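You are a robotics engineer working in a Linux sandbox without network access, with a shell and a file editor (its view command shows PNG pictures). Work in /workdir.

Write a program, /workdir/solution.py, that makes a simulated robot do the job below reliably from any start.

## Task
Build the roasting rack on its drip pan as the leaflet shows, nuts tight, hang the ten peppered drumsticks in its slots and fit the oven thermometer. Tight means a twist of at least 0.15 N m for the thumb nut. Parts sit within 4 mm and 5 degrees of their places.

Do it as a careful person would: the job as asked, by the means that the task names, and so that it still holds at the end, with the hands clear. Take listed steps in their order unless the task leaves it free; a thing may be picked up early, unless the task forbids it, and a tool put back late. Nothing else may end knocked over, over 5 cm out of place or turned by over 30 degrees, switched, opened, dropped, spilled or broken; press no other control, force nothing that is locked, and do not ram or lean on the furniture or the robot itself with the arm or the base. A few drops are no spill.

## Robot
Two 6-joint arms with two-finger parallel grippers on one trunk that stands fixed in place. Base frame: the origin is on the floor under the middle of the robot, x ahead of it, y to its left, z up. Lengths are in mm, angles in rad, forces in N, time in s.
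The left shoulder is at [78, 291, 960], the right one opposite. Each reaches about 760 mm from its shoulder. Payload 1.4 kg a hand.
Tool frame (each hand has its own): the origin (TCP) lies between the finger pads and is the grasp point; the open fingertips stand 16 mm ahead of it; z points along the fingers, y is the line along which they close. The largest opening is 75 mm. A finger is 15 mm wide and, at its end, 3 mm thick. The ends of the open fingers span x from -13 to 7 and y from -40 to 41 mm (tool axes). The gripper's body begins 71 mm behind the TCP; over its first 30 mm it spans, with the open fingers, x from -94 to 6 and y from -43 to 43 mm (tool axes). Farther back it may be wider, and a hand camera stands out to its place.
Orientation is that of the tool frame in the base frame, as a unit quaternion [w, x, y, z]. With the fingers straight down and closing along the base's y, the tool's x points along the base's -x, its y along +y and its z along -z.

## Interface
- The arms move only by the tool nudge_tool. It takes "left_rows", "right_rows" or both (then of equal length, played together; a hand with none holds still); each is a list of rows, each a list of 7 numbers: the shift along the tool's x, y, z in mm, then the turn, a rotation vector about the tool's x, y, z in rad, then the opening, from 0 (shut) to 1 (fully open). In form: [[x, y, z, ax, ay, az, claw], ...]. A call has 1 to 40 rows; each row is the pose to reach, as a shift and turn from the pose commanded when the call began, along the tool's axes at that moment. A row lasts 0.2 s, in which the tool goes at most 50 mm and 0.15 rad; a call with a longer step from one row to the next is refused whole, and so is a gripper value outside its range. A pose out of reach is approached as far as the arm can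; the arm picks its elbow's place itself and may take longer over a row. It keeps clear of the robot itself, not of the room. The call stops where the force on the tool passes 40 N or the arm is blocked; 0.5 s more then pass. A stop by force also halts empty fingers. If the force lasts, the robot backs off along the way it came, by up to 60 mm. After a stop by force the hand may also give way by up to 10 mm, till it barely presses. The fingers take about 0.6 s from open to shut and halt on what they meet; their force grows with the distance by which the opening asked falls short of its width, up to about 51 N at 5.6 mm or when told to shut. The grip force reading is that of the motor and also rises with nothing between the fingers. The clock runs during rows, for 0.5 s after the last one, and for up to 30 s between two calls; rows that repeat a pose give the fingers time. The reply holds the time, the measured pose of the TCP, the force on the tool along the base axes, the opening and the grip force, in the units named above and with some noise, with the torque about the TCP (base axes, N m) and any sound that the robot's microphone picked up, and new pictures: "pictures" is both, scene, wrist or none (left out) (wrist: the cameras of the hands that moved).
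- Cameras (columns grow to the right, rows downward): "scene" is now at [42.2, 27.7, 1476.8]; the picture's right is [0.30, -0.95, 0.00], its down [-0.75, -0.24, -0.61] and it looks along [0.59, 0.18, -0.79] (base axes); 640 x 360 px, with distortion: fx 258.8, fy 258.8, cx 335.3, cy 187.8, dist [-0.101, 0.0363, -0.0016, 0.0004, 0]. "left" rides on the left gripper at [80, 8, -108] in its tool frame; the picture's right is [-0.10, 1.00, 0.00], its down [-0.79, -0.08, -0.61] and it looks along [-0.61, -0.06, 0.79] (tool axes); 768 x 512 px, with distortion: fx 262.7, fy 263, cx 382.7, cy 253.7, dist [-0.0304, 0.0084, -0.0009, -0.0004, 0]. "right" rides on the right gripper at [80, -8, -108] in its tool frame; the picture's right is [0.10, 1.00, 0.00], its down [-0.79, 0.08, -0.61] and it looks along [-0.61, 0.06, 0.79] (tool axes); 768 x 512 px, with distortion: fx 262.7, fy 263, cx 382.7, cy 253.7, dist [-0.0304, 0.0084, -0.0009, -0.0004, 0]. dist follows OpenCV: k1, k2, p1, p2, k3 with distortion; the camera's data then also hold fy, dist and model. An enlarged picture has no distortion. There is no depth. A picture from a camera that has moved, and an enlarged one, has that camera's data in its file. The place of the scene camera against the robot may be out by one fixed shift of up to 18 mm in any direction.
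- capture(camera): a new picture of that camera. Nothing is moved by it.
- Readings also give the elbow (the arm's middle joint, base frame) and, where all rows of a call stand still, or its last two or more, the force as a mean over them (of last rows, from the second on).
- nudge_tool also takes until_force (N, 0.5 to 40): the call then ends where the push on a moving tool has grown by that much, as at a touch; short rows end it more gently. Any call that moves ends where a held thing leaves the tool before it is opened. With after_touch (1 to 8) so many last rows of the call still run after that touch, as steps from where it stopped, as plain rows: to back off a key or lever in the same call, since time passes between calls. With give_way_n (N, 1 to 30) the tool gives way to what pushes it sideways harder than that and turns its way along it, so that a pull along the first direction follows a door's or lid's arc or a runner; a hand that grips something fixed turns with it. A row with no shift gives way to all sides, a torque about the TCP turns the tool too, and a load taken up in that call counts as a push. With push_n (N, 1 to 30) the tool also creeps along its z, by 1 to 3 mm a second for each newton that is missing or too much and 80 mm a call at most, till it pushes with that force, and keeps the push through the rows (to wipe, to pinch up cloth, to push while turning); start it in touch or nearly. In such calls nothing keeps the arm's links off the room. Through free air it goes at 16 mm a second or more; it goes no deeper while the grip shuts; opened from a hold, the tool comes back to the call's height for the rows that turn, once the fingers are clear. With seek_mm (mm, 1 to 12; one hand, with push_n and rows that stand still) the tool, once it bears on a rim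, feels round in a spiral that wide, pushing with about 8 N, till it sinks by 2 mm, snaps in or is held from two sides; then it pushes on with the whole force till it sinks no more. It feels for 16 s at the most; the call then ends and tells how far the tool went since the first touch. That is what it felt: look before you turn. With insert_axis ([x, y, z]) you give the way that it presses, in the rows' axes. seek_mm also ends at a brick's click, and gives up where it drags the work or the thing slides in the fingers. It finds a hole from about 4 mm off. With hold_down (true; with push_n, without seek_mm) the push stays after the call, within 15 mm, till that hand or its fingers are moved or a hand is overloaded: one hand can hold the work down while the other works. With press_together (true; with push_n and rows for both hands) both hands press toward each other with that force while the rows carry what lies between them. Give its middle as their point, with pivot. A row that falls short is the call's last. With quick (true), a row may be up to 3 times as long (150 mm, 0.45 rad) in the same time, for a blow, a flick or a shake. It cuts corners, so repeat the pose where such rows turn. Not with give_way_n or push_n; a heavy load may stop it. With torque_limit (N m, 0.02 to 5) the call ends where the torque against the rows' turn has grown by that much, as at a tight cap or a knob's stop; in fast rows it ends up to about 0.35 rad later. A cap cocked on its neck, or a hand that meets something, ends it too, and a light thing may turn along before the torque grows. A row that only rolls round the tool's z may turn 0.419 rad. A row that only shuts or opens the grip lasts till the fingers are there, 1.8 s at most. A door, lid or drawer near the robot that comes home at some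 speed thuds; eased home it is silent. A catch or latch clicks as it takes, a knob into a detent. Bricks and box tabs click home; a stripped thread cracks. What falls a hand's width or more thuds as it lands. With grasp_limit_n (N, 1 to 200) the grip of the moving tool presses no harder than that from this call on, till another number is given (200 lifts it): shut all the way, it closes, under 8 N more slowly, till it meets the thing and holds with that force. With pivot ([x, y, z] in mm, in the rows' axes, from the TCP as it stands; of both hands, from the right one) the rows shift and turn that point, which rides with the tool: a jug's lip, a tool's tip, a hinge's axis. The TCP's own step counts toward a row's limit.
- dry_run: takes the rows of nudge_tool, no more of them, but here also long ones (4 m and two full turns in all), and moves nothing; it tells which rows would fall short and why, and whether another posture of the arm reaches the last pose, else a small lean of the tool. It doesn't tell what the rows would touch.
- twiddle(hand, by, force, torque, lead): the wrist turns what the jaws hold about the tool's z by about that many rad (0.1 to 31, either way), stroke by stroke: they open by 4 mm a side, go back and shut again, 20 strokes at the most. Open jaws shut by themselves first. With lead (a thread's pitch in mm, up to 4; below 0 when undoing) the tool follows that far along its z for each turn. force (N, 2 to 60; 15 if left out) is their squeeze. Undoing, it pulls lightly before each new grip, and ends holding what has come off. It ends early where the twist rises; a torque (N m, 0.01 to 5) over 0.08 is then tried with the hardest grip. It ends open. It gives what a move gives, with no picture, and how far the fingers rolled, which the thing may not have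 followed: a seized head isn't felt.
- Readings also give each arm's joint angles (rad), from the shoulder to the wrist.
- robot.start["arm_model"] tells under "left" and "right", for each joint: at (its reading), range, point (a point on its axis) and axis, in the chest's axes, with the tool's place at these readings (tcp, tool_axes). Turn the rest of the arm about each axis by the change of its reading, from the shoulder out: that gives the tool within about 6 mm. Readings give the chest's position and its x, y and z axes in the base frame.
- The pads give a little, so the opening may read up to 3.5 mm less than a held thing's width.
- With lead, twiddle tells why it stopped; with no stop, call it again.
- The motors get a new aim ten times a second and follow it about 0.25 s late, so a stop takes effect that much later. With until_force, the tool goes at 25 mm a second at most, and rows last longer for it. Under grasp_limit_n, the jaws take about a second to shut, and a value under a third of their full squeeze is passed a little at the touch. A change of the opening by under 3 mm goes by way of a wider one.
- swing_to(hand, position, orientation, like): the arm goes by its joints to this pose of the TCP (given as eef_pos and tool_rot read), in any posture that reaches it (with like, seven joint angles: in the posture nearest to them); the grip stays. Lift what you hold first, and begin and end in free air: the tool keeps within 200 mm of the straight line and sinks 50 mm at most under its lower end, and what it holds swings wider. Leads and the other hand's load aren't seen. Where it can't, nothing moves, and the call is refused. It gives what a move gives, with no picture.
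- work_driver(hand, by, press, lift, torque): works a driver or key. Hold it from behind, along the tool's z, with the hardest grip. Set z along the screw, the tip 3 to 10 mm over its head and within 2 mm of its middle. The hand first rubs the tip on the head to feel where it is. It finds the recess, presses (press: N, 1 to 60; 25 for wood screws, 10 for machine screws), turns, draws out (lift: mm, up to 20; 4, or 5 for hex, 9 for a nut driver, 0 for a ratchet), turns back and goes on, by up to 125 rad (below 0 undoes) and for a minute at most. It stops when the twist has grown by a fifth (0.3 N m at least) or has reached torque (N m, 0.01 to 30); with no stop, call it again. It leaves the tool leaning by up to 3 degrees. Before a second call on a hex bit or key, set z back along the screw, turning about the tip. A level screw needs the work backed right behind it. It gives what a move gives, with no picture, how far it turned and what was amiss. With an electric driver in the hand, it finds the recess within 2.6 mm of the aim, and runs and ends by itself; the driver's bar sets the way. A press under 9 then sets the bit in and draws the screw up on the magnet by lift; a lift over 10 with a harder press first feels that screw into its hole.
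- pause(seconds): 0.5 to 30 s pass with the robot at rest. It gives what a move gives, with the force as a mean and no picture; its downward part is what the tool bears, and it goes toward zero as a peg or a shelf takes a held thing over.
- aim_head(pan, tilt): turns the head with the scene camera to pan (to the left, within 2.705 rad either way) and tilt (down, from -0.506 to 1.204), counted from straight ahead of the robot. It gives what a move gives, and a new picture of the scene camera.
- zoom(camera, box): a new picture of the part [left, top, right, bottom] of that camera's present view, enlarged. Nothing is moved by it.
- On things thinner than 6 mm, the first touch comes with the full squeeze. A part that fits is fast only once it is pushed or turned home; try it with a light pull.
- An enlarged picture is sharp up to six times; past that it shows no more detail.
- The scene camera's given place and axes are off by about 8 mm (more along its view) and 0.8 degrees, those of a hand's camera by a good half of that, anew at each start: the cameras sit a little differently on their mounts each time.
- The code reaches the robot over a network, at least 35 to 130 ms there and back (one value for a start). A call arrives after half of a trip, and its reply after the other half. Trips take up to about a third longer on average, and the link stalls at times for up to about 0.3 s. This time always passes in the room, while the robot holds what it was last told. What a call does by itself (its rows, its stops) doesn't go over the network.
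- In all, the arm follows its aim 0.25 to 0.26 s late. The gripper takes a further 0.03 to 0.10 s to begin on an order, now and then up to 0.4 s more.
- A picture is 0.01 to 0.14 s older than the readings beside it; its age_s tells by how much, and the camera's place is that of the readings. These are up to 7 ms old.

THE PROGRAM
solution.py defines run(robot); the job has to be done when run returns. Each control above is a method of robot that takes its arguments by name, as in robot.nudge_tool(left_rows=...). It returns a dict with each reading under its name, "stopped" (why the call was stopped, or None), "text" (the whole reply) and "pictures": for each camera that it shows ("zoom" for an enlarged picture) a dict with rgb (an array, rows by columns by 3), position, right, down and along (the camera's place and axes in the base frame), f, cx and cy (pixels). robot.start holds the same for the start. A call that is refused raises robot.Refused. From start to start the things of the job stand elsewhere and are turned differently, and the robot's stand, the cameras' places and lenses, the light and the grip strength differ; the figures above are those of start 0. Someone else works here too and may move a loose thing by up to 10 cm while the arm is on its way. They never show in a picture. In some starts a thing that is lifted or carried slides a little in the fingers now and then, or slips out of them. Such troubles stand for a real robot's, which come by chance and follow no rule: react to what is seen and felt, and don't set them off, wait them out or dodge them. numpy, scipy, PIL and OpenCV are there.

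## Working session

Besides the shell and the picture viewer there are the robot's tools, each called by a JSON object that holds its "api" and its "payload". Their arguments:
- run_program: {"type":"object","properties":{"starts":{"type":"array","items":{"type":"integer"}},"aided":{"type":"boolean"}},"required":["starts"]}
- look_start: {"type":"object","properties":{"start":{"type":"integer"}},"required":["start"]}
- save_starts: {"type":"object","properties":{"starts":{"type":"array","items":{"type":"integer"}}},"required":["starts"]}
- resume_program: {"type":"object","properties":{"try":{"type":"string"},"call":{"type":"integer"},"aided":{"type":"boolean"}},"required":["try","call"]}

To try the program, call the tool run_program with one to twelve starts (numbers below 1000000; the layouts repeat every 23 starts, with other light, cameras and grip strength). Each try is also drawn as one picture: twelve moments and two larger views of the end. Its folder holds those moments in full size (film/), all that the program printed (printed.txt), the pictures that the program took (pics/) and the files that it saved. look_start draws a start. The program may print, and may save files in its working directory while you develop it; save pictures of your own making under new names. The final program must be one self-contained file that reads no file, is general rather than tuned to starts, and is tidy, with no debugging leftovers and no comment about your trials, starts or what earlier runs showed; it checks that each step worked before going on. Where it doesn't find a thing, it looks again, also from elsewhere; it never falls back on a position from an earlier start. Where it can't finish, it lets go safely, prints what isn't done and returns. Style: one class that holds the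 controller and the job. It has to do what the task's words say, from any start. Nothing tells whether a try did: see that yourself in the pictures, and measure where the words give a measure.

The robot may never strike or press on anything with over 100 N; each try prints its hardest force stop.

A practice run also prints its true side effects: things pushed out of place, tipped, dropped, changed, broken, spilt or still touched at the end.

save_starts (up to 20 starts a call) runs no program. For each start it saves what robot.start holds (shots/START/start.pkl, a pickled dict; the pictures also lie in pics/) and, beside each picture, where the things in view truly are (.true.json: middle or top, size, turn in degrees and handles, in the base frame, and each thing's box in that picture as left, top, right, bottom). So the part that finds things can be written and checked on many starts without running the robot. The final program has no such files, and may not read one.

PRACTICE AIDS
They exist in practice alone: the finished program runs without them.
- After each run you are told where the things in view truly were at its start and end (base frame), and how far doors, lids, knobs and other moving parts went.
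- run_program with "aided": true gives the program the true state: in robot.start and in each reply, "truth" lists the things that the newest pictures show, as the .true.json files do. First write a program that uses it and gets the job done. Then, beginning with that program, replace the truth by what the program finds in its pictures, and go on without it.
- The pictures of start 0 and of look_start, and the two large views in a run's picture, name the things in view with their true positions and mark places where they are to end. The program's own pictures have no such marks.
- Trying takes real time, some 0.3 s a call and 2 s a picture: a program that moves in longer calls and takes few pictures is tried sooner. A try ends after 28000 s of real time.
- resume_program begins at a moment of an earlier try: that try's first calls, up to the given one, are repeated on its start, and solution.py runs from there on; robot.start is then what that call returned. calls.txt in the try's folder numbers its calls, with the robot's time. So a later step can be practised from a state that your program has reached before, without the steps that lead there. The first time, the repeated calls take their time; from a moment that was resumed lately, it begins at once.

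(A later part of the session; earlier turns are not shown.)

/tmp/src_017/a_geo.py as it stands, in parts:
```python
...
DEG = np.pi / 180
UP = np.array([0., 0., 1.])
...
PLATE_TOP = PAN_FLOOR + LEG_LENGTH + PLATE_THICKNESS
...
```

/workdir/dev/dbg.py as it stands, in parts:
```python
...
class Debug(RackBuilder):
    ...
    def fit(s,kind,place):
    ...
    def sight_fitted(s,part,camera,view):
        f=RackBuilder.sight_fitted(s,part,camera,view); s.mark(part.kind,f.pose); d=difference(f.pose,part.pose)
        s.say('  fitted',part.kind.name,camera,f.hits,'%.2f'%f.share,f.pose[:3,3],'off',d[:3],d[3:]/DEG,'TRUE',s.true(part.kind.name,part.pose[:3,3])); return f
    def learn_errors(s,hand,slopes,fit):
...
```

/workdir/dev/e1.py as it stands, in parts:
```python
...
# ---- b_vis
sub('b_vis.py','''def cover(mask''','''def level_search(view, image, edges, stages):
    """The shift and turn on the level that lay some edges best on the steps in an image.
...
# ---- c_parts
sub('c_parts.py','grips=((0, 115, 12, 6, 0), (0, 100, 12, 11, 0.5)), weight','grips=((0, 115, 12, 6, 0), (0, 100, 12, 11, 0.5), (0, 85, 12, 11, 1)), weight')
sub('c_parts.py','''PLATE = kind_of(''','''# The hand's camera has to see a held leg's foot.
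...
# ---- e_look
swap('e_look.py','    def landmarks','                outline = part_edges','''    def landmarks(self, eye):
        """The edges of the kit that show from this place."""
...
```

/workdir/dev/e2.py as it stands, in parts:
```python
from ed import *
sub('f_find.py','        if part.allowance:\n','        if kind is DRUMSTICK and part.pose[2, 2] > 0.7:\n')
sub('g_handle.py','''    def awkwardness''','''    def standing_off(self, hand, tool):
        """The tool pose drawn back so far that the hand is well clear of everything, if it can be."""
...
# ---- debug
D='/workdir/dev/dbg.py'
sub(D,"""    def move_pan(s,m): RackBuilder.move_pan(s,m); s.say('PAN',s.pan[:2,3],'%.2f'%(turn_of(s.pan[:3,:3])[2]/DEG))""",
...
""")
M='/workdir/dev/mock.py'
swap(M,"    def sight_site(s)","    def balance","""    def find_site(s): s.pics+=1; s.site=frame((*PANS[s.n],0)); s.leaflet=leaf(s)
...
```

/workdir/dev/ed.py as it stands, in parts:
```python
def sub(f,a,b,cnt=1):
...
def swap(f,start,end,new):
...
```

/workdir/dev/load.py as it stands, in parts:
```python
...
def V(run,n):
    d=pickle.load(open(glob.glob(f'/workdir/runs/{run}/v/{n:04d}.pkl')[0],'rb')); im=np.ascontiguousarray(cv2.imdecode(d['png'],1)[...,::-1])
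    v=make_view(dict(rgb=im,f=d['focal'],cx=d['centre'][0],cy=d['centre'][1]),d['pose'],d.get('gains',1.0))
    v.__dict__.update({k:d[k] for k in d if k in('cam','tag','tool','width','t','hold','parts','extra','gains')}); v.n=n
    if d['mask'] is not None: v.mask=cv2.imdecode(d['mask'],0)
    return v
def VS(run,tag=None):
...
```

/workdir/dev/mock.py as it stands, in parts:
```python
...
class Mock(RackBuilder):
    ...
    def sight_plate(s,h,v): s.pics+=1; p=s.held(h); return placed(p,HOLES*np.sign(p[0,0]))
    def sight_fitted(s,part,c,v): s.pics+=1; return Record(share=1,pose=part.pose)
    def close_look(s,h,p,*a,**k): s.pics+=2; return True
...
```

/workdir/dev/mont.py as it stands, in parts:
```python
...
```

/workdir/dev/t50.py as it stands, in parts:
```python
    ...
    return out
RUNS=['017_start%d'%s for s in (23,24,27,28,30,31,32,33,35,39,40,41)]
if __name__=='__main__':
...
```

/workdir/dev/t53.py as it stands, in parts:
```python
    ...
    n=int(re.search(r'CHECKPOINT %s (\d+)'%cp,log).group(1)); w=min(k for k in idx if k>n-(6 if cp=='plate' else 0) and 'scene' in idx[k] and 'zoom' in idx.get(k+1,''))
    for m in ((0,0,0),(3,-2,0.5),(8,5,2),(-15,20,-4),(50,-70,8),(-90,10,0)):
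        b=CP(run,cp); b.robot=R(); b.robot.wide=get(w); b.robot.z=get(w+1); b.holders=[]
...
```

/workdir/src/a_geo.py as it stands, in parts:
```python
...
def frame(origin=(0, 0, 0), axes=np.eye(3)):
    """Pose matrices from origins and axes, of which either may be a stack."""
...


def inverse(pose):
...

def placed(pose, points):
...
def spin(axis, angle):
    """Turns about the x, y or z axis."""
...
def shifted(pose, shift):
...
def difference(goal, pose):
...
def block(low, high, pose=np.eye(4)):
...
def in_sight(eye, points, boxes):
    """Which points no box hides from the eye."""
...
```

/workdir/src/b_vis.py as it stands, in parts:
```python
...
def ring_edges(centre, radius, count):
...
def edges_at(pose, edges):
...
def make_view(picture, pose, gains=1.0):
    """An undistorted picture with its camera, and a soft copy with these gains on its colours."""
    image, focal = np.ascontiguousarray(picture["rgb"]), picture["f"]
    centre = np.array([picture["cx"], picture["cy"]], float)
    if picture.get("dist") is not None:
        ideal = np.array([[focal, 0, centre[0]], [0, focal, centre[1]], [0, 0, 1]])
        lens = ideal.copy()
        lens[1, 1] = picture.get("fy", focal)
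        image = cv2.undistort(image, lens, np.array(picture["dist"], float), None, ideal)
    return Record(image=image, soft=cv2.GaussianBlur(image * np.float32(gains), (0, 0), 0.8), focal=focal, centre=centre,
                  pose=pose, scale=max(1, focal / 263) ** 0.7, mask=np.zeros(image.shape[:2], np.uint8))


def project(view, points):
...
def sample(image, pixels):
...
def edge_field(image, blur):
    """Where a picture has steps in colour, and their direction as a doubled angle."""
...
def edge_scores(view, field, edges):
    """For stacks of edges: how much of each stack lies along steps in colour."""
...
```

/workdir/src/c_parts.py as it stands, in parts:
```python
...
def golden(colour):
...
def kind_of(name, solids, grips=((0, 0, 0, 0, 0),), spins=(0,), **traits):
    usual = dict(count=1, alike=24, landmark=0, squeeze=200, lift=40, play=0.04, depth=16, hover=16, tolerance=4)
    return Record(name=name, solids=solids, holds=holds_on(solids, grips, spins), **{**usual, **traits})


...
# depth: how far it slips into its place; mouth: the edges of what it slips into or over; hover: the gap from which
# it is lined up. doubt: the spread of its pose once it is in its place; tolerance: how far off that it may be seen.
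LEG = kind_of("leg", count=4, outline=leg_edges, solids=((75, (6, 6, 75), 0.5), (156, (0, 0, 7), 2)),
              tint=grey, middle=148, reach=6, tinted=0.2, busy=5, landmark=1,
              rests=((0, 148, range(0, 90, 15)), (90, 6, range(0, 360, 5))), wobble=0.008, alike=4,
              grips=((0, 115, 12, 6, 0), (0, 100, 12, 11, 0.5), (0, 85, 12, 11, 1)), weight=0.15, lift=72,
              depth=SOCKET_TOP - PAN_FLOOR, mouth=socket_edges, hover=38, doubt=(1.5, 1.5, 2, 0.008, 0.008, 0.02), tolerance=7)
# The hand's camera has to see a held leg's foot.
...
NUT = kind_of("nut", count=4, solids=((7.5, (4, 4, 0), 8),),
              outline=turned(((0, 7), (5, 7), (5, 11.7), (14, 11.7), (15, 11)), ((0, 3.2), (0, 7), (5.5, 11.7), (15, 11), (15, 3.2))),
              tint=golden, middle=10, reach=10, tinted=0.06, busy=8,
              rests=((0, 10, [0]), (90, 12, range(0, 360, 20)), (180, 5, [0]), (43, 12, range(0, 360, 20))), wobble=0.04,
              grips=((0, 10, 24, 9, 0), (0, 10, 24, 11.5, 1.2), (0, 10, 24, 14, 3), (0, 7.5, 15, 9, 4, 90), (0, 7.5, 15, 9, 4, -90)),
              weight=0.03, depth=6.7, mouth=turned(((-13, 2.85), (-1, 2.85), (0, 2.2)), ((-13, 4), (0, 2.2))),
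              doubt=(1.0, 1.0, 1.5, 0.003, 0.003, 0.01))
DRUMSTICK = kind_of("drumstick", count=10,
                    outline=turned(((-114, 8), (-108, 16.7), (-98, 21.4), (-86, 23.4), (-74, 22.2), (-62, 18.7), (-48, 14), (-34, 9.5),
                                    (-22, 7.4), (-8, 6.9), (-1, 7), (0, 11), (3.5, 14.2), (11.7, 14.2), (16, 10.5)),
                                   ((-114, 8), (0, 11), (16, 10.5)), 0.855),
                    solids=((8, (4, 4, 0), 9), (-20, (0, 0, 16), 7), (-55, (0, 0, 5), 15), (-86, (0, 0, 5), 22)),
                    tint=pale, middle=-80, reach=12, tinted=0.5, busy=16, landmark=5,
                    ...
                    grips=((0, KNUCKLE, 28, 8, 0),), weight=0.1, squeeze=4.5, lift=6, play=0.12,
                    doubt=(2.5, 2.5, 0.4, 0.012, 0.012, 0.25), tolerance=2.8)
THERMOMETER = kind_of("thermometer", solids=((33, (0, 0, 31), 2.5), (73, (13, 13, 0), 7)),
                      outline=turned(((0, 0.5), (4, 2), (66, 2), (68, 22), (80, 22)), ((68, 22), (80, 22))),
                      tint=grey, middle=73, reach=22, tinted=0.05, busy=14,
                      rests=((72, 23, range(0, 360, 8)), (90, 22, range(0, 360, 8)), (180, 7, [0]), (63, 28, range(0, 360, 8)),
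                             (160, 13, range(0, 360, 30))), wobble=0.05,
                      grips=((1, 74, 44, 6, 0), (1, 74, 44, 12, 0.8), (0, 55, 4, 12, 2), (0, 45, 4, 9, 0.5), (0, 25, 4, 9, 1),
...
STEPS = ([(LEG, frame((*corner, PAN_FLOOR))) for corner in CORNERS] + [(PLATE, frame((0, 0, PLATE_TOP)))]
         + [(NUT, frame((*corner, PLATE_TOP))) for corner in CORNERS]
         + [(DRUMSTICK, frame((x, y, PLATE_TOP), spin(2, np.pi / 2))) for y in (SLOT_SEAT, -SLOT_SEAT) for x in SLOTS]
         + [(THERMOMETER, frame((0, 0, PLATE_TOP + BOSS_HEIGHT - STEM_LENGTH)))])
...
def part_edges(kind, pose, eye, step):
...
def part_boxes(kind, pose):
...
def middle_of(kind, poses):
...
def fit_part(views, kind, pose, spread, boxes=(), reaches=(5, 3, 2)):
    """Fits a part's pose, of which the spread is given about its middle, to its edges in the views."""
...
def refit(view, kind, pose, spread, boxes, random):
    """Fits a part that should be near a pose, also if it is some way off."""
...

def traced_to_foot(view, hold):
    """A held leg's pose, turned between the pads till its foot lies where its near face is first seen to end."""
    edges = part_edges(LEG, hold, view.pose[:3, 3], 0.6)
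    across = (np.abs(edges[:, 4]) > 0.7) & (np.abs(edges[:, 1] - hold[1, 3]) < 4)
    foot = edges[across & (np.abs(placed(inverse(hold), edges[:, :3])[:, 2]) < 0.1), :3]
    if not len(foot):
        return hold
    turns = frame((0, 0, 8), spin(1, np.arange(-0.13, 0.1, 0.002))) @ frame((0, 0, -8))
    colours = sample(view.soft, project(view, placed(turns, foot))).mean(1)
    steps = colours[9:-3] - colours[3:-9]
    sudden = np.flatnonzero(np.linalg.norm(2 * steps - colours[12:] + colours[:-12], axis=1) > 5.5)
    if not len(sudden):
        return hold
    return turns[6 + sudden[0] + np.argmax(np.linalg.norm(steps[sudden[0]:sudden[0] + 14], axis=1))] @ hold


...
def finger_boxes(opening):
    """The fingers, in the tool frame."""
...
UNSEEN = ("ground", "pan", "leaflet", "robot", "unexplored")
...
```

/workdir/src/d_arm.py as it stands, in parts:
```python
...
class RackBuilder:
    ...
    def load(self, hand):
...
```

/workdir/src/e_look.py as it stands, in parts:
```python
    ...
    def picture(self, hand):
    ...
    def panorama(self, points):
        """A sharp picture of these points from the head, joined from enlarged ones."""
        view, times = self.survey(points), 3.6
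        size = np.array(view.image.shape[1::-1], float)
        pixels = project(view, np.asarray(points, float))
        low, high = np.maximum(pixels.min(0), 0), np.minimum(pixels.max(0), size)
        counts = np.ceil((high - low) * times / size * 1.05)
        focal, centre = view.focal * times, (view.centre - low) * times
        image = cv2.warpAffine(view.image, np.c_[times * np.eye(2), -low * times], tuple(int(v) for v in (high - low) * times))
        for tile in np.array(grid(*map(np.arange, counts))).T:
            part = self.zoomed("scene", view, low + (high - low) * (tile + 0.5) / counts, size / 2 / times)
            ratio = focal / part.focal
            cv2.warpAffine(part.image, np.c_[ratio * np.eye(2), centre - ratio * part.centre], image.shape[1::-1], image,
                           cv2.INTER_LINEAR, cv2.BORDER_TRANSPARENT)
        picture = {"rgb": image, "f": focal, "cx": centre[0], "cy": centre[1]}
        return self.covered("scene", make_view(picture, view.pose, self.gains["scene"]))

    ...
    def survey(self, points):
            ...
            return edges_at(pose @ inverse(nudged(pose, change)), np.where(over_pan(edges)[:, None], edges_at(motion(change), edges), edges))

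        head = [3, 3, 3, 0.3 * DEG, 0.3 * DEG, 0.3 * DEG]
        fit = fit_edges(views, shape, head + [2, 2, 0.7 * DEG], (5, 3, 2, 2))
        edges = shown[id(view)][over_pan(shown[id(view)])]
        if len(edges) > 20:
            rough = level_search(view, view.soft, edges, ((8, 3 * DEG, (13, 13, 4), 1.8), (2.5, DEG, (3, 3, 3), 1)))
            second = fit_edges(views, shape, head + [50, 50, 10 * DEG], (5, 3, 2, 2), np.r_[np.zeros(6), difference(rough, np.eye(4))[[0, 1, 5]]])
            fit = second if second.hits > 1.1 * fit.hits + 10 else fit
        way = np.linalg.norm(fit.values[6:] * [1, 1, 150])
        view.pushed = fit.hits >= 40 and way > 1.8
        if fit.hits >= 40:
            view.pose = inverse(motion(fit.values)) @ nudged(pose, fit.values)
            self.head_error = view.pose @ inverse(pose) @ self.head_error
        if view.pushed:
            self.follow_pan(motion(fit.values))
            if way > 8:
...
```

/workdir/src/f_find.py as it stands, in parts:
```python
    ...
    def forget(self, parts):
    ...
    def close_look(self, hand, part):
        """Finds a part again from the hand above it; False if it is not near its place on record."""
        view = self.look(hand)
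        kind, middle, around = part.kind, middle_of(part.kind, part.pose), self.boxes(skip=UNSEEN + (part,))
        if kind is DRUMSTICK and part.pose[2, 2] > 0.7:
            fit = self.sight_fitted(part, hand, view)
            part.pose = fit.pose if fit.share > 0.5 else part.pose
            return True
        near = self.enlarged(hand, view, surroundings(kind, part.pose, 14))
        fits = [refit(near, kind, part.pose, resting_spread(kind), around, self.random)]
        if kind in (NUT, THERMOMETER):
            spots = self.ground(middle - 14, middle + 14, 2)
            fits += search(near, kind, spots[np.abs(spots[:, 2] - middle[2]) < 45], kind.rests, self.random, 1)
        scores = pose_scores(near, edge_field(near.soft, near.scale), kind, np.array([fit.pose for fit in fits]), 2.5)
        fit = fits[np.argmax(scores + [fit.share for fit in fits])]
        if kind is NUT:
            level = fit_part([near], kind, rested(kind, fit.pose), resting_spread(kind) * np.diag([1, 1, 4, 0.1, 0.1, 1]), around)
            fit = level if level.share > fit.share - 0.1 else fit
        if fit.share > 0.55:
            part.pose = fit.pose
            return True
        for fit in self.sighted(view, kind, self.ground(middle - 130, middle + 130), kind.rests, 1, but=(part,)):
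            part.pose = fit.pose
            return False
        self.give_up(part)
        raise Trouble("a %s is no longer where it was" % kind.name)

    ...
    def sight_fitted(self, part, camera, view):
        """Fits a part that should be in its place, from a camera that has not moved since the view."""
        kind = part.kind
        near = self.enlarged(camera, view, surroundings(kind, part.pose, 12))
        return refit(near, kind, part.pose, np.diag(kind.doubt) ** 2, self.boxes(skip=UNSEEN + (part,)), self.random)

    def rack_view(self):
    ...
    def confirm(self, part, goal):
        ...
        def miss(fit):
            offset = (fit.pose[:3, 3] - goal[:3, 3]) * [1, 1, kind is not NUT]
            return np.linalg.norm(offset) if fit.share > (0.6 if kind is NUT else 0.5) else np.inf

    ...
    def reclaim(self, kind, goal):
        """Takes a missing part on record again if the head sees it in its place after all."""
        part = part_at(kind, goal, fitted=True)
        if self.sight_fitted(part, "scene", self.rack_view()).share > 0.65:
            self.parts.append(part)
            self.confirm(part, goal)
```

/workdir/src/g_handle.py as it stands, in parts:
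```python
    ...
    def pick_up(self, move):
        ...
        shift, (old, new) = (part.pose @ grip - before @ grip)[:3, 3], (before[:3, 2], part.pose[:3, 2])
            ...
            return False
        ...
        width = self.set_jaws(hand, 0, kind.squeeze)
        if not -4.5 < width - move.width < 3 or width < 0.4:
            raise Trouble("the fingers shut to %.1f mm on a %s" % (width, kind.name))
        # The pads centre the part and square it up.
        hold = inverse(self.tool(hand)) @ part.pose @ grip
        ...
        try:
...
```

```bash
cd /workdir/dev; export OMP_NUM_THREADS=1; python - <<'E'
from ed import *
sub('b_vis.py','centre = np.array([picture["cx"], picture["cy"]], float)','centre = np.array([picture["cx"], picture["cy"]]) - 0.5')
sub('e_look.py','"cx": centre[0], "cy": centre[1]}','"cx": centre[0] + 0.5, "cy": centre[1] + 0.5}')
sub('/workdir/dev/load.py',"cx=d['centre'][0],cy=d['centre'][1])","cx=d['centre'][0]+0.5,cy=d['centre'][1]+0.5)")
sub('e_look.py','second.hits > 1.1 * fit.hits + 10','second.hits > 1.03 * fit.hits + 6')
sub('/workdir/dev/t53.py',"(50,-70,8),(-90,10,0)","(50,-70,8)")
E
python t53.py | sed 's/[0-9]* \(plate\|all\) //g'
cat > t55.py <<'E'
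from load import *
import re
vs=pickle.load(open('/tmp/legholds.pkl','rb')); out=[]
for v in vs:
    near=Record(**{**vars(v),'pose':inverse(v.tool)@v.pose,'mask':None}); hold=v.hold[1]; kind=LEG
    lever = middle_of(kind, hold) - [0, 0, 8]
    slopes = np.block([[np.eye(3), np.cross(np.eye(3), lever).T], [np.zeros((3, 3)), np.eye(3)]])
    spread = slopes @ np.diag([1.5, 0.7, 1.5, 0.012, kind.play, 0.02]) ** 2 @ slopes.T
    f=fit_part([near], kind, traced_to_foot(near, hold), spread / 9, finger_boxes(v.width), (2, 2))
    d=difference(f.pose,hold)
    if np.linalg.norm(d[:3])>0.8: out.append('%s:%d %.1fmm %.1f'%(v.run[-2:],v.n,np.linalg.norm(d[:3]),d[4]/DEG))
print(len(vs),' | '.join(out))
# empty slots
rs=np.random.default_rng(0)
for run in ('017_start23','017_start30','017_start40','017_start24','017_start28'):
    L=[n for n,c,t,f in VS(run) if c=='scene' and 900<f and t in('drumstick','nut','plate')]
    W=[n for n,c,t,f in VS(run) if c=='scene' and 450<f<800 and t in('drumstick','nut','thermometer')]
    for n in W[:1]+W[len(W)//2:len(W)//2+1]+W[-1:]:
        v=V(run,n); 
        if not any(k=='plate' and p[2,3]>900 for k,p in v.parts): continue
        o=[]
        for kind,goal in STEPS[9:]:
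            boxes=[b for k,p in v.parts if np.linalg.norm(p[:3,3]-goal[:3,3])>20 for b in part_boxes(globals()[k.upper()],p)]
            there=any(k==kind.name and np.linalg.norm(p[:3,3]-goal[:3,3])<20 for k,p in v.parts)
            f=refit(v,kind,goal,np.diag(kind.doubt)**2,boxes,rs); o.append(('%d*' if there else '%d')%(100*f.share))
        print(run[-2:],n,round(v.focal),' '.join(o))
E
python t55.py
```

```text
(0, 0, 0) -> [-0.  0.] -0.0  0.4s | (3, -2, 0.5) -> [ 0.1 -1.3] 0.04  0.3s | (8, 5, 2) -> [-0.6 -1.3] -0.13 T 0.4s | (-15, 20, -4) -> [-0.5 -1.1] -0.06 T 0.4s | (50, -70, 8) -> [-0.5 -1. ] -0.02 T 0.4s | 
(0, 0, 0) -> [-0.  0.] -0.0  0.3s | (3, -2, 0.5) -> [ 1.4 -1.6] -0.14  0.3s | (8, 5, 2) -> [ 1.  -1.7] -0.3 T 0.4s | (-15, 20, -4) -> [ 1.  -1.9] -0.36 T 0.4s | (50, -70, 8) -> [ 1.1 -1.7] -0.26 T 0.4s | 
(0, 0, 0) -> [0. 0.] -0.0  0.5s | (3, -2, 0.5) -> [ 0.2 -0.6] 0.05  0.5s | (8, 5, 2) -> [-0.4 -0.3] 0.03 T 0.5s | (-15, 20, -4) -> [-0.3 -0.3] -0.06 T 0.4s | (50, -70, 8) -> [-0.4 -0.5] -0.11 T 0.5s | 
(0, 0, 0) -> [0. 0.] -0.0  0.4s | (3, -2, 0.5) -> [ 1.2 -1.3] -0.26  0.3s | (8, 5, 2) -> [ 0.9 -0.7] -0.28 T 0.4s | (-15, 20, -4) -> [ 0.9 -1.3] -0.47 T 0.3s | (50, -70, 8) -> [ 1.  -1.3] -0.44 T 0.5s | 
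(0, 0, 0) -> [0. 0.] -0.0  0.4s | (3, -2, 0.5) -> [-0.1 -0.6] 0.15  0.5s | (8, 5, 2) -> [-0.9 -0.3] 0.09 T 0.5s | (-15, 20, -4) -> [-0.9 -0.5] 0.09 T 0.6s | (50, -70, 8) -> [-0.9 -0.2] 0.2 T 0.4s | 
(0, 0, 0) -> [0. 0.] 0.0  0.6s | (3, -2, 0.5) -> [ 0.8 -1.6] -0.16  0.5s | (8, 5, 2) -> [ 0.1 -1.6] -0.29 T 0.5s | (-15, 20, -4) -> [ 0.1 -1.5] -0.19 T 0.5s | (50, -70, 8) -> [ 0.2 -1.6] -0.19 T 0.4s | 
73 23:54 1.4mm -0.7 | 28:152 1.6mm -0.8 | 28:191 10.1mm -5.1 | 30:55 7.3mm -3.5 | 30:85 8.4mm -4.3 | 30:121 9.5mm -4.8 | 30:152 6.2mm -3.1 | 30:212 2.1mm -1.0 | 31:175 7.9mm 4.6 | 32:72 4.8mm -2.4 | 39:53 1.3mm 0.6
23 448 644 65 66 46 70 81 83 59 46 43 51 85
23 809 648 76* 79* 83* 75 53 72 72 51 50 52 85*
23 832 648 76* 84* 97* 78 78 69 70 60 51 59 72*
30 555 597 84* 78 62 59 72 69 51 57 45 56 32
30 783 597 87* 54 75 67 59 70 63 56 48 59 78*
30 789 597 88* 67 64 64 67 68 61 56 51 48 77*
40 533 695 68* 58 55 81 59 68 64 64 72 63 33
40 731 694 74* 88* 76* 72 73 56 58 65 45 57 41
40 826 707 78* 94* 68* 64 67 56 52 58 69 42 88*
24 503 673 56 57 54 56 50 72 63 56 62 65 18
24 677 673 76* 86* 86* 67 62 59 63 70 76 57 61
24 808 680 100* 73* 70 74 64 43 69 65 57 51 40
28 584 667 73* 39 58 81 59 60 77 58 55 27 20
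28 830 667 87* 89* 82* 78* 79* 82* 67 60 54 57 85*
28 852 667 73* 86* 78* 78* 79* 84* 73 62 47 53 82*
```

```bash
cd /workdir/dev; export OMP_NUM_THREADS=1; python - <<'E'
from load import *
ims=[V(r,n).image for r,n in (('017_start28',852),('017_start23',448),('017_start40',731),('017_start24',677))]
cv2.imwrite('/tmp/a.png',np.vstack([np.hstack(ims[:2]),np.hstack(ims[2:])])[...,::-1])
E
```

```text
(no output)
```

View /tmp/a.png

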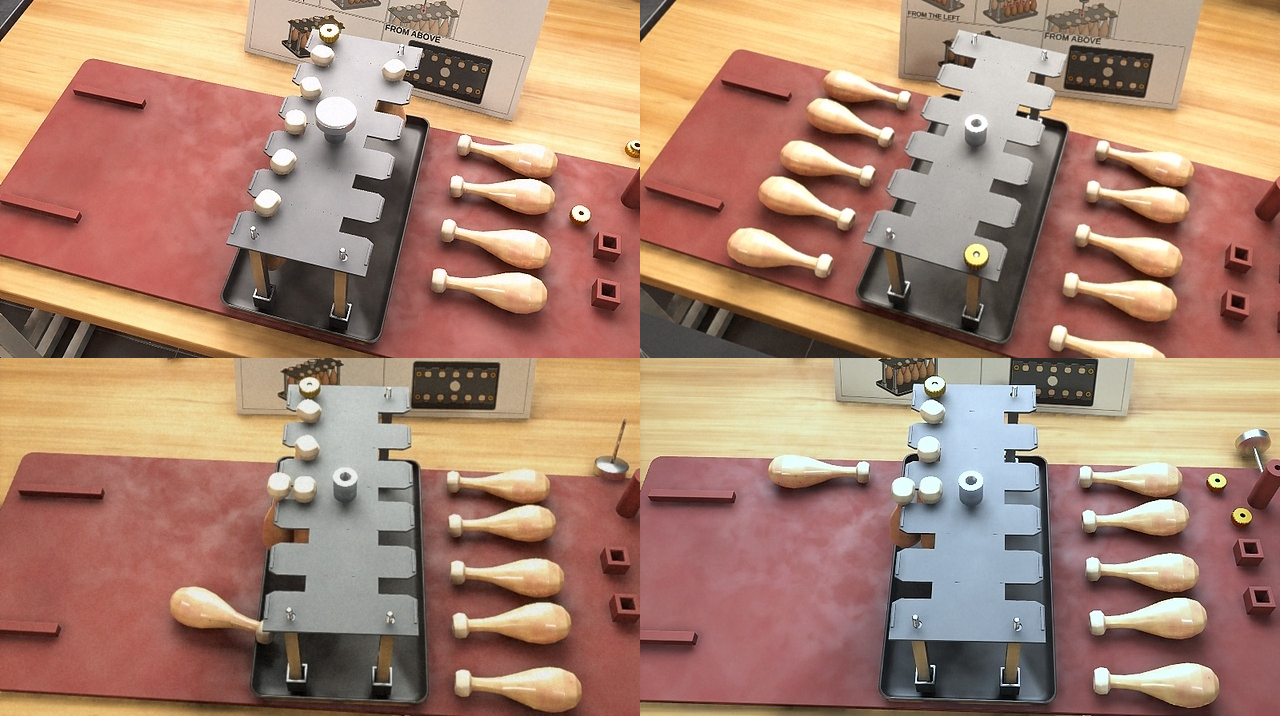

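```bash
cd /workdir/dev; export OMP_NUM_THREADS=1; cat > t56.py <<'E'
from load import *
rs=np.random.default_rng(0)
disc=np.vstack([ring_edges((0,0,0),r,n)[:,:3] for r,n in ((3,5),(6,10),(8.5,14))])
res={k:{True:[],False:[]} for k in('drumstick','nut','thermometer')}; col=[]
for s in (23,24,28,30,33,35,39,40):
    run='017_start%d'%s
    W=[n for n,c,t,f in VS(run) if c=='scene' and 450<f<800 and t in('drumstick','nut','thermometer')]
    for n in sorted(set(W[:1]+W[len(W)//2:len(W)//2+1]+W[-1:])):
        v=V(run,n)
        pl=[p for k,p in v.parts if k=='plate' and p[2,3]>900]
        if not pl: continue
        P=shifted(pl[0],-pl[0][2,3]*UP); P=P if P[0,0]>0 else P@frame(axes=spin(2,np.pi))
        for kind,goal in STEPS[5:]:
            goal=P@goal
            there=any(k==kind.name and np.linalg.norm(p[:3,3]-goal[:3,3])<20 for k,p in v.parts)
            if kind is THERMOMETER:
                boxes=[b for k,p in v.parts if k!='thermometer' for b in part_boxes(globals()[k.upper()],p)]
                f=fit_part([v],kind,goal,np.diag(kind.doubt)**2,boxes); e=part_edges(kind,f.pose,v.pose[:3,3],2); e=e[e[:,2]>930]
                res[kind.name][there].append((round(f.share,2),round(float(edge_scores(v,edge_field(v.soft,v.scale),e[None])[0]),2))); continue
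            c=sample(v.soft,project(v,placed(goal,disc+14*UP)))+4
            if kind is NUT: res['nut'][there].append(round(golden(c).mean(),2))
            else:
                ref=np.median(sample(v.soft,project(v,placed(P,np.c_[np.linspace(-130,130,30),np.zeros(30),np.full(30,PLATE_TOP)]))),0)+4
                q=np.log(c/ref); warm=q[:,0]-q[:,2]
                res['drumstick'][there].append((round(float(((warm>0.03)&(warm<0.4)&(q[:,1]>-0.2)).mean()),2),s,n,int(goal[0,3]),int(goal[1,3])))
                if there: col.append((np.median(warm),np.median(q[:,1])))
print('nut',sorted(res['nut'][True])[:8],sorted(res['nut'][False])[-8:])
print('drum',sorted(res['drumstick'][True])[:8],sorted(res['drumstick'][False])[-24:],len(res['drumstick'][True]),len(res['drumstick'][False]))
print(np.percentile(col,[0,5,50,95,100],axis=0).T)
print(res['thermometer'])
E
python t56.py | sed 's/np.float64//g'
```

```text
nut [(0.0), (0.0), (0.0), (0.0), (0.0), (0.0), (0.0), (0.0)] [(0.0), (0.0), (0.0), (0.0), (0.0), (0.0), (0.0), (0.0)]
drum [(0.0, 28, 584, 108, 44), (0.0, 28, 830, 108, -44), (0.0, 28, 852, 108, -44), (0.0, 33, 753, 108, 44), (0.0, 33, 852, 108, -44), (0.0, 33, 852, 108, 44), (0.0, 35, 806, 108, 44), (0.0, 35, 825, 108, 44)] [(0.14, 39, 754, -54, -44), (0.14, 39, 775, -54, -44), (0.14, 40, 533, 54, -44), (0.17, 23, 448, 54, 44), (0.17, 24, 503, -54, -44), (0.17, 24, 503, 54, -44), (0.17, 24, 503, 108, -44), (0.17, 24, 677, 108, -44), (0.17, 24, 808, -52, 40), (0.17, 24, 808, 108, -49), (0.17, 28, 584, 54, -44), (0.17, 30, 783, 57, 38), (0.17, 30, 789, 57, 38), (0.17, 40, 533, 54, 44), (0.17, 40, 731, -54, 40), (0.21, 23, 448, 54, -44), (0.21, 23, 832, 0, -44), (0.21, 24, 503, 108, 44), (0.21, 24, 808, 54, -49), (0.21, 39, 433, 54, -44), (0.24, 24, 677, 54, -44), (0.28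, 24, 503, 54, 44), (0.31, 33, 852, 0, -44), (0.97, 24, 808, 1, 40)] 71 169
[[-0.04 -0.04 -0.01  0.14  0.15]
 [ 0.12  0.27  0.34  0.37  0.39]]
{True: [((0.74), 0.47), ((0.73), 0.47), ((0.85), 0.45), ((0.82), 0.45), ((0.75), 0.46), ((0.76), 0.46), ((0.88), 0.47), ((0.97), 0.42), ((0.96), 0.43), ((0.86), 0.45)], False: [((0.26), 0.04), ((0.19), 0.04), ((0.28), 0.1), ((0.31), 0.09), ((0.21), 0.05), ((0.21), 0.07), ((0.1), 0.05), ((0.35), 0.08), ((0.2), 0.03), ((0.21), 0.03), ((0.28), 0.09), ((0.18), 0.09), ((0.15), 0.03), ((0.4), 0.06)]}
```

```bash
cd /workdir/dev; export OMP_NUM_THREADS=1; cat > t57.py <<'E'
from load import *
rs=np.random.default_rng(0)
disc=np.vstack([ring_edges((0,0,0),r,n)[:,:3] for r,n in ((3,5),(6,10),(8.5,14))])
res={k:{True:[],False:[]} for k in('drumstick','nut','thermometer')}
for s in (23,24,28,30,33,35,39,40):
    run='017_start%d'%s
    W=[n for n,c,t,f in VS(run) if c=='scene' and 450<f<800 and t in('drumstick','nut','thermometer')]
    for n in sorted(set(W[:1]+W[len(W)//2:len(W)//2+1]+W[-1:])):
        v=V(run,n); F=edge_field(v.soft,v.scale*0.6)
        pl=[p for k,p in v.parts if k=='plate' and p[2,3]>900]
        if not pl: continue
        P=shifted(pl[0],-pl[0][2,3]*UP); P=P if P[0,0]>0 else P@frame(axes=spin(2,np.pi))
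        for kind,goal in STEPS[5:]:
            goal=P@goal
            there=any(k==kind.name and np.linalg.norm(p[:3,3]-goal[:3,3])<20 for k,p in v.parts)
            boxes=[b for k,p in v.parts if np.linalg.norm(p[:3,3]-goal[:3,3])>20 or k=='plate' for b in part_boxes(globals()[k.upper()],p)]
            f=refit(v,kind,goal,np.diag(kind.doubt)**2,boxes,rs); e=part_edges(kind,f.pose,v.pose[:3,3],2); e=e[in_sight(v.pose[:3,3],e[:,:3],boxes)&(e[:,2]>905)]
            c=sample(v.soft,project(v,placed(f.pose,disc+14*UP)))+4
            ref=np.median(sample(v.soft,project(v,placed(P,np.c_[np.linspace(-130,130,30),np.zeros(30),np.full(30,PLATE_TOP)]))),0)+4
            q=np.log(c/ref)
            res[kind.name][there].append((round(float(edge_scores(v,F,e[None])[0]),2),round(float(f.share),2),round(float(((q[:,1]>0.08)&(q[:,2]>-0.05)).mean()),2),round(float(np.linalg.norm((f.pose-goal)[:2,3])),1),s,n,int(goal[0,3]),int(goal[1,3])))
for k in res:
    print(k,'IN',len(res[k][True]),sorted(res[k][True])[:6]); print('  OUT',len(res[k][False]),sorted(res[k][False])[-7:])
print('bright IN',sorted(r[2] for r in res['drumstick'][True])[:8],'OUT',sorted(r[2] for r in res['drumstick'][False])[-12:])
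E
python t57.py
```

```text
drumstick IN 71 [(0.26, 0.7, 0.28, 22.0, 35, 806, 54, 44), (0.26, 0.72, 0.41, 22.9, 35, 825, 54, 44), (0.32, 0.76, 1.0, 6.3, 40, 731, 107, 42), (0.36, 0.73, 1.0, 2.1, 28, 852, 108, 44), (0.37, 0.78, 0.0, 21.6, 35, 806, 0, 44), (0.39, 0.85, 0.97, 0.7, 24, 808, 109, 39)]
  OUT 169 [(0.42, 0.83, 1.0, 34.3, 35, 806, 0, -44), (0.43, 0.5, 0.0, 43.6, 30, 783, 1, -49), (0.43, 0.56, 0.0, 40.9, 30, 555, 54, -44), (0.44, 0.74, 0.03, 12.3, 30, 789, 57, 38), (0.45, 0.44, 0.0, 45.4, 30, 783, 55, -50), (0.51, 0.73, 1.0, 2.0, 33, 852, 0, -44), (0.54, 0.73, 1.0, 4.2, 24, 808, 1, 40)]
nut IN 28 [(0.57, 0.86, 0.93, 0.7, 30, 555, 143, 45), (0.57, 0.9, 0.93, 6.5, 40, 731, 142, 44), (0.57, 0.94, 0.93, 1.9, 23, 832, 143, 45), (0.57, 0.95, 0.93, 1.8, 23, 809, 143, 45), (0.58, 0.86, 0.9, 0.5, 24, 503, 143, 45), (0.59, 0.86, 0.9, 2.6, 24, 808, 144, 39)]
  OUT 68 [(0.24, 0.55, 0.93, 12.5, 33, 852, 143, -45), (0.25, 0.49, 0.17, 18.6, 28, 830, -143, 45), (0.26, 0.51, 1.0, 16.7, 30, 555, 143, -45), (0.27, 0.62, 0.9, 16.1, 39, 433, 143, -45), (0.3, 0.45, 0.93, 13.8, 33, 753, 143, -45), (0.46, 0.63, 0.86, 12.0, 33, 753, -143, 45), (0.51, 0.57, 1.0, 16.0, 39, 754, -143, 45)]
thermometer IN 10 [(0.55, 0.97, 0.0, 1.1, 35, 806, 0, 0), (0.56, 0.96, 0.0, 1.0, 35, 825, 0, 0), (0.57, 0.76, 0.0, 1.3, 30, 789, 2, -4), (0.57, 0.85, 0.0, 12.8, 30, 783, 2, -4), (0.57, 0.86, 0.0, 1.5, 40, 826, 0, -8), (0.59, 0.82, 0.0, 0.5, 28, 852, 0, 0)]
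  OUT 14 [(0.1, 0.33, 0.0, 13.7, 30, 555, 0, 0), (0.11, 0.29, 0.0, 15.8, 33, 459, 0, 0), (0.12, 0.28, 0.0, 16.6, 24, 503, 0, 0), (0.12, 0.41, 0.0, 17.0, 24, 808, 0, -4), (0.13, 0.43, 0.0, 15.0, 33, 753, 0, 0), (0.14, 0.41, 0.0, 17.8, 24, 677, 0, 0), (0.17, 0.37, 0.0, 17.9, 39, 754, 0, 0)]
bright IN [0.0, 0.0, 0.0, 0.28, 0.41, 0.97, 0.97, 0.97] OUT [0.69, 0.69, 0.69, 0.72, 0.72, 0.72, 0.83, 0.93, 0.93, 1.0, 1.0, 1.0]src:456: RuntimeWarning: Mean of empty slice.
numpy/_core/_methods.py:136: RuntimeWarning: invalid value encountered in divide
  ret = um.true_divide(
```

```bash
cd /workdir/dev; export OMP_NUM_THREADS=1; python - <<'E'
from ed import *
sub('c_parts.py','''def traced_to_foot''','''def fit_in_place(view, kind, pose, boxes, random):
    """Fits a part that should be in its place on the rack; the fit also has a score of how plainly it shows."""
    eye, doubt = view.pose[:3, 3], np.array(kind.doubt)

    def shown(at):
        edges = part_edges(kind, at, eye, 2)
        return edges[in_sight(eye, edges[:, :3], boxes) & (edges[:, 2] > PLATE_TOP - 2 if kind.on_top else True)]

    edges, shifts = shown(pose), random.uniform(-3, 3, (1500, 3)) * doubt[:3]
    if len(edges) < 12:
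        return Record(pose=pose, score=0)
    for blur in (1.4, 0.7):
        field = edge_field(view.soft, blur * view.scale)
        scores = edge_scores(view, field, edges_at(frame(shifts), edges[::len(edges) // 150 + 1])) - 0.003 * np.linalg.norm(shifts, axis=1)
        best = shifts[np.argsort(-scores)[:20]]
        shifts = best[random.integers(20, size=400)] + random.normal(size=(400, 3)) * np.minimum(doubt[:3] / 2, 1)
    fit = fit_part([view], kind, shifted(pose, best[0]), np.minimum(doubt, 2), boxes, (3, 2, 2))
    fit.score = edge_scores(view, field, shown(fit.pose)[None])[0]
    return fit


def traced_to_foot''')
sub('c_parts.py','hover=16, tolerance=4)','hover=16, tolerance=4, on_top=True)')
sub('c_parts.py','doubt=(1.5, 1.5, 2, 0.008, 0.008, 0.02), tolerance=7)','doubt=(2, 2, 3, 0.008, 0.008, 0.02), tolerance=7, on_top=False)')
sub('c_parts.py','doubt=(1.0, 1.0, 1.5, 0.003, 0.003, 0.01))','doubt=(0.7, 0.7, 3, 0.003, 0.003, 0.01))')
sub('c_parts.py','doubt=(2.5, 2.5, 0.4, 0.012, 0.012, 0.25)','doubt=(2, 7, 0.4, 0.012, 0.012, 0.25)')
E
sed -e 's/f=refit(v,kind,goal,np.diag(kind.doubt)\*\*2,boxes,rs)/f=fit_in_place(v,kind,goal,boxes,rs)/; s/round(float(edge_scores(v,F,e\[None\])\[0\]),2)/round(float(f.score),2)/; s/round(float(f.share),2),//; s/r\[2\]/r[1]/g' t57.py > t58.py; python t58.py
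cat > t59.py <<'E'
from load import *
import re
rs=np.random.default_rng(0); R={}
for s in (23,24,28,30,31,33,35,39,40):
    run='017_start%d'%s
    for l in open(f'/workdir/runs/{run}/log.txt'):
        m=re.match(r'\[(\d+) \d+s\]   fitted (\w+) (\w+) \d+ ([\d.]+) .*TRUE (.*)',l)
        if not m: continue
        v=V(run,int(m.group(1))); kind=globals()[m.group(2).upper()]; old=v.extra[-1][1]
        ps=sorted([p for k,p in v.parts if k==kind.name],key=lambda p:np.linalg.norm(p[:3,3]-old[:3,3]))
        pose=ps[0] if ps and np.linalg.norm(ps[0][:3,3]-old[:3,3])<40 else old
        boxes=[b for k,p in v.parts if p is not pose for b in part_boxes(globals()[k.upper()],p)]
        f=fit_in_place(v,kind,pose,boxes,rs); T=eval(m.group(5)); e=None
        if kind is DRUMSTICK and T and abs(T[0][0][2]-858)<3: e=(placed(f.pose,[[0,0,-49]])[0]-T[0][0])[:2]
        R.setdefault((kind.name,'scene' if m.group(3)=='scene' else 'hand'),[]).append((round(float(f.score),2),s,v.n,e))
for k,r in R.items():
    print(k,len(r),[x[:3] for x in sorted(r,key=lambda x:x[0])[:4]],'median',np.median([x[0] for x in r]))
    if k[0]=='drumstick': print('   ',' '.join('%d:%.0f,%.0f'%(x[1],*x[3]) for x in r if x[3] is not None))
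E
python t59.py
```

```text
drumstick IN 71 [(0.09, 0.76, 3.6, 35, 806, 54, 44), (0.18, 0.86, 10.7, 35, 825, 54, 44), (0.35, 1.0, 1.7, 28, 852, 108, 44), (0.35, 1.0, 1.8, 28, 830, 108, 44), (0.37, 0.97, 0.1, 24, 808, 109, 39), (0.38, 1.0, 2.0, 40, 826, 107, 38)]
  OUT 169 [(0.32, 0.0, 8.2, 30, 789, -50, 40), (0.32, 0.0, 11.2, 30, 555, 108, -44), (0.34, 0.03, 11.7, 23, 809, 108, -44), (0.36, 0.03, 12.2, 30, 789, 109, -51), (0.4, 0.03, 12.3, 30, 783, 109, -51), (0.51, 1.0, 2.4, 33, 852, 0, -44), (0.51, 1.0, 4.1, 24, 808, 1, 40)]
nut IN 28 [(0.52, 0.93, 1.2, 30, 555, 143, 45), (0.53, 0.93, 2.0, 23, 809, 143, 45), (0.53, 0.93, 6.4, 40, 731, 142, 44), (0.54, 0.9, 0.5, 24, 503, 143, 45), (0.54, 0.93, 2.1, 23, 832, 143, 45), (0.55, 0.9, 1.9, 39, 775, 143, 45)]
  OUT 68 [(0.11, 0.86, 4.1, 23, 832, 143, -45), (0.12, 0.66, 4.5, 35, 825, 143, 45), (0.13, 0.59, 5.2, 33, 753, 143, 45), (0.13, 0.62, 5.4, 35, 806, 143, 45), (0.18, 0.0, 3.2, 40, 731, -143, 39), (0.25, 0.0, 4.3, 33, 753, -143, 45), (0.26, 0.0, 4.0, 33, 852, -143, 45)]
thermometer IN 10 [(0.52, 0.0, 0.5, 35, 806, 0, 0), (0.53, 0.0, 0.4, 35, 825, 0, 0), (0.55, 0.0, 0.4, 28, 830, 0, 0), (0.55, 0.0, 1.5, 40, 826, 0, -8), (0.55, 0.0, 2.5, 30, 789, 2, -4), (0.55, 0.0, 2.8, 30, 783, 2, -4)]
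  OUT 14 [(0.08, 0.0, 4.8, 33, 753, 0, 0), (0.08, 0.0, 5.4, 30, 555, 0, 0), (0.11, 0.0, 5.3, 39, 754, 0, 0), (0.11, 0.0, 6.1, 39, 775, 0, 0), (0.11, 0.0, 6.7, 24, 808, 0, -4), (0.13, 0.0, 3.8, 40, 731, 0, -3), (0.15, 0.0, 6.0, 24, 677, 0, 0)]
bright IN [0.76, 0.86, 0.97, 0.97, 0.97, 0.97, 0.97, 0.97] OUT [0.79, 0.79, 0.83, 0.83, 0.83, 0.83, 0.83, 0.86, 0.86, 0.9, 1.0, 1.0]
('leg', 'hand') 36 [(0.32, 23, 67), (0.34, 24, 166), (0.35, 30, 265), (0.35, 31, 245)] median 0.43
('plate', 'scene') 18 [(0.48, 28, 260), (0.48, 28, 828), (0.52, 23, 814), (0.52, 35, 195)] median 0.545
('nut', 'hand') 12 [(0.12, 33, 515), (0.41, 40, 254), (0.43, 23, 242), (0.45, 24, 247)] median 0.475
('nut', 'scene') 16 [(0.02, 33, 519), (0.49, 39, 752), (0.5, 24, 798), (0.51, 23, 817)] median 0.53
('drumstick', 'hand') 67 [(0.16, 30, 728), (0.29, 30, 552), (0.29, 30, 594), (0.3, 35, 819)] median 0.43
    23:-1,2 23:0,1 23:0,1 23:-1,-2 23:-1,2 23:-2,30 23:1,1 23:-2,2 24:2,-0 24:0,0 24:-0,-2 24:-0,-1 24:-2,1 24:-0,-1 28:1,0 28:1,1 28:3,0 28:1,1 28:1,2 28:-0,0 28:0,-0 28:0,-0 28:1,1 28:0,1 28:-2,1 28:2,0 30:0,1 30:-1,3 30:-3,9 30:-1,6 33:1,0 33:1,-3 33:-0,-1 33:-0,-1 33:-1,-1 33:4,1 33:-0,-1 33:0,0 33:-0,1 33:2,1 35:1,-1 35:0,-1 35:-1,3 35:-1,1 35:-2,2 35:48,-1 39:1,0 39:1,0 39:1,-0 39:1,1 39:0,-1 39:1,0 39:-0,-2 39:-1,0 39:-1,-2 39:-0,-1 39:0,0 40:1,-1 40:1,-0 40:1,-1 40:1,1 40:0,-4 40:-1,1 40:-1,-2 40:-5,-5 40:-1,3 40:0,0
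('drumstick', 'scene') 58 [(0.08, 35, 816), (0.33, 28, 853), (0.34, 35, 626), (0.35, 24, 809)] median 0.415
    23:-1,-1 23:-0,-4 23:-1,3 23:2,29 23:0,-1 23:-0,-0 23:-2,-1 24:-0,-1 24:-1,-1 24:-1,3 24:-2,3 24:-2,10 24:-1,10 28:0,-0 28:-1,-0 28:-1,-0 28:2,4 28:-0,-0 28:-0,-1 28:-1,0 28:-1,0 28:-1,-1 28:-0,-1 30:-1,-1 30:-1,2 30:-2,-1 30:-1,0 33:-1,-3 33:-2,-1 33:-1,-1 33:-1,-1 33:1,-1 35:2,-3 35:-3,-0 35:-4,-1 35:-2,-0 35:56,-3 35:-3,-1 39:-0,-0 39:-2,-1 39:-0,-1 39:-1,-0 39:-1,-1 39:-1,-1 39:-1,-2 39:-1,-1 39:-1,-0 39:-1,-1 39:-1,-1 39:0,-1 40:-1,-1 40:-2,-2 40:1,-4 40:1,-3 40:-1,0 40:11,24 40:-2,0 40:-2,-1
('thermometer', 'hand') 8 [(0.37, 23, 806), (0.41, 28, 820), (0.49, 33, 813), (0.5, 40, 830)] median 0.505
('thermometer', 'scene') 8 [(0.45, 40, 827), (0.46, 28, 824), (0.46, 35, 803), (0.46, 35, 826)] median 0.46499999999999997
('leg', 'scene') 2 [(0.3, 35, 140), (0.34, 24, 137)] median 0.32
('plate', 'hand') 2 [(0.64, 31, 402), (0.68, 31, 356)] median 0.66
```

```bash
cd /workdir/dev; export OMP_NUM_THREADS=1; python - <<'E'
from ed import *
sub('c_parts.py','''    fit.score = edge_scores(view, field, shown(fit.pose)[None])[0]
''','''    fit.score = edge_scores(view, field, shown(fit.pose)[None])[0]
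    if kind is DRUMSTICK:
        knuckle, plate = (np.median(sample(view.soft, project(view, placed(fit.pose, ring_edges((0, 0, z), radius, 24)[:, :3])))[:, 0])
                          for z, radius in ((14, 7), (0, 24)))
        fit.score *= knuckle > 1.1 * plate
''')
sub('c_parts.py','tolerance=4, on_top=True)','tolerance=4, on_top=True, plain=0.33)')
sub('c_parts.py','tolerance=7, on_top=False)','tolerance=7,\n              on_top=False, plain=0.2)')
sub('c_parts.py','0.25), tolerance=2.8)','0.25), tolerance=2.8, plain=0.27)')
sub('c_parts.py','''tolerance: how far off that it may be seen.
''','''tolerance: how far off that it may be seen;
# on_top: whether only what shows of it over the plate counts there; plain: the least score with which it shows.
''')
sub('f_find.py','''        return refit(near, kind, part.pose, np.diag(kind.doubt) ** 2, self.boxes(skip=UNSEEN + (part,)), self.random)''',
'''        return fit_in_place(near, kind, part.pose, self.boxes(skip=UNSEEN + (part,)), self.random)''')
sub('f_find.py','if fit.share > (0.6 if kind is NUT else 0.5) else np.inf','if fit.score > kind.plain else np.inf')
sub('f_find.py','part.pose = fit.pose if fit.share > 0.5 else part.pose','part.pose = fit.pose if fit.score > kind.plain else part.pose')
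sub('f_find.py','self.rack_view()).share > 0.65:','self.rack_view()).score > kind.plain:')
sub('g_handle.py','''        if not -4.5 < width - move.width < 3 or width < 0.4:
''','''        if not -4.5 < width - move.width < 3 or width < 0.4:
            self.forget([part] if width < 0.3 * move.width else [])
''')
sub('/workdir/dev/dbg.py',"camera,f.hits,'%.2f'%f.share,","camera,'%.2f'%f.score,")
sub('/workdir/dev/mock.py',"Record(share=1,pose=part.pose)","Record(score=1,pose=part.pose)")
E
python t58.py | head -2; python t59.py | grep -v "^ " | grep drum
```

```text
drumstick IN 71 [(0.0, 0.76, 3.6, 35, 806, 54, 44), (0.0, 0.86, 10.7, 35, 825, 54, 44), (0.35, 1.0, 1.7, 28, 852, 108, 44), (0.35, 1.0, 1.8, 28, 830, 108, 44), (0.37, 0.97, 0.1, 24, 808, 109, 39), (0.38, 1.0, 2.0, 40, 826, 107, 38)]
  OUT 169 [(0.27, 0.0, 17.1, 33, 852, -108, -44), (0.27, 0.0, 18.4, 33, 459, -108, -44), (0.28, 0.0, 16.5, 24, 503, -54, -44), (0.3, 0.0, 16.5, 33, 852, -54, -44), (0.31, 0.0, 16.6, 33, 753, -54, -44), (0.51, 1.0, 2.4, 33, 852, 0, -44), (0.51, 1.0, 4.1, 24, 808, 1, 40)]
('drumstick', 'hand') 67 [(0.0, 35, 819), (0.16, 30, 728), (0.29, 30, 552), (0.29, 30, 594)] median 0.43
('drumstick', 'scene') 58 [(0.0, 35, 816), (0.33, 28, 853), (0.34, 35, 626), (0.35, 24, 809)] median 0.415
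```

```bash
cd /workdir/dev; export OMP_NUM_THREADS=1; python - <<'E'
from ed import *
swap('c_parts.py','        knuckle, plate = (np.median','    return fit\n','''        knuckle, plate = (sample(view.soft, project(view, placed(fit.pose, ring_edges((0, 0, z), radius, 24)[:, :3])))[:, 1]
                          for z, radius in ((14, 7), (0, 24)))
        fit.score *= np.median(knuckle) > 1.06 * np.percentile(plate, 70)
''')
E
python t58.py | head -2; python t59.py | grep -v "^ " | grep drum;  python mock.py 14 4 2>&1 | grep -v "pick .* drumstick\|strokes" | cut -c1-170
```

```text
drumstick IN 71 [(0.0, 0.76, 3.6, 35, 806, 54, 44), (0.0, 0.86, 10.7, 35, 825, 54, 44), (0.35, 1.0, 1.7, 28, 852, 108, 44), (0.35, 1.0, 1.8, 28, 830, 108, 44), (0.37, 0.97, 0.1, 24, 808, 109, 39), (0.38, 1.0, 2.0, 40, 826, 107, 38)]
  OUT 169 [(0.25, 0.0, 14.2, 40, 826, -54, 34), (0.26, 0.0, 16.1, 39, 775, -54, -44), (0.27, 0.0, 9.7, 40, 731, -54, 40), (0.3, 0.0, 16.5, 33, 852, -54, -44), (0.31, 0.0, 16.6, 33, 753, -54, -44), (0.51, 1.0, 2.4, 33, 852, 0, -44), (0.51, 1.0, 4.1, 24, 808, 1, 40)]
('drumstick', 'hand') 67 [(0.0, 24, 674), (0.0, 35, 819), (0.16, 30, 728), (0.29, 30, 552)] median 0.43
('drumstick', 'scene') 58 [(0.0, 35, 816), (0.33, 28, 853), (0.34, 35, 626), (0.35, 24, 809)] median 0.415
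Still running in the background as job /tmp/bash_jobs.1000/3700ee84d2b7 (pid 9721).
```

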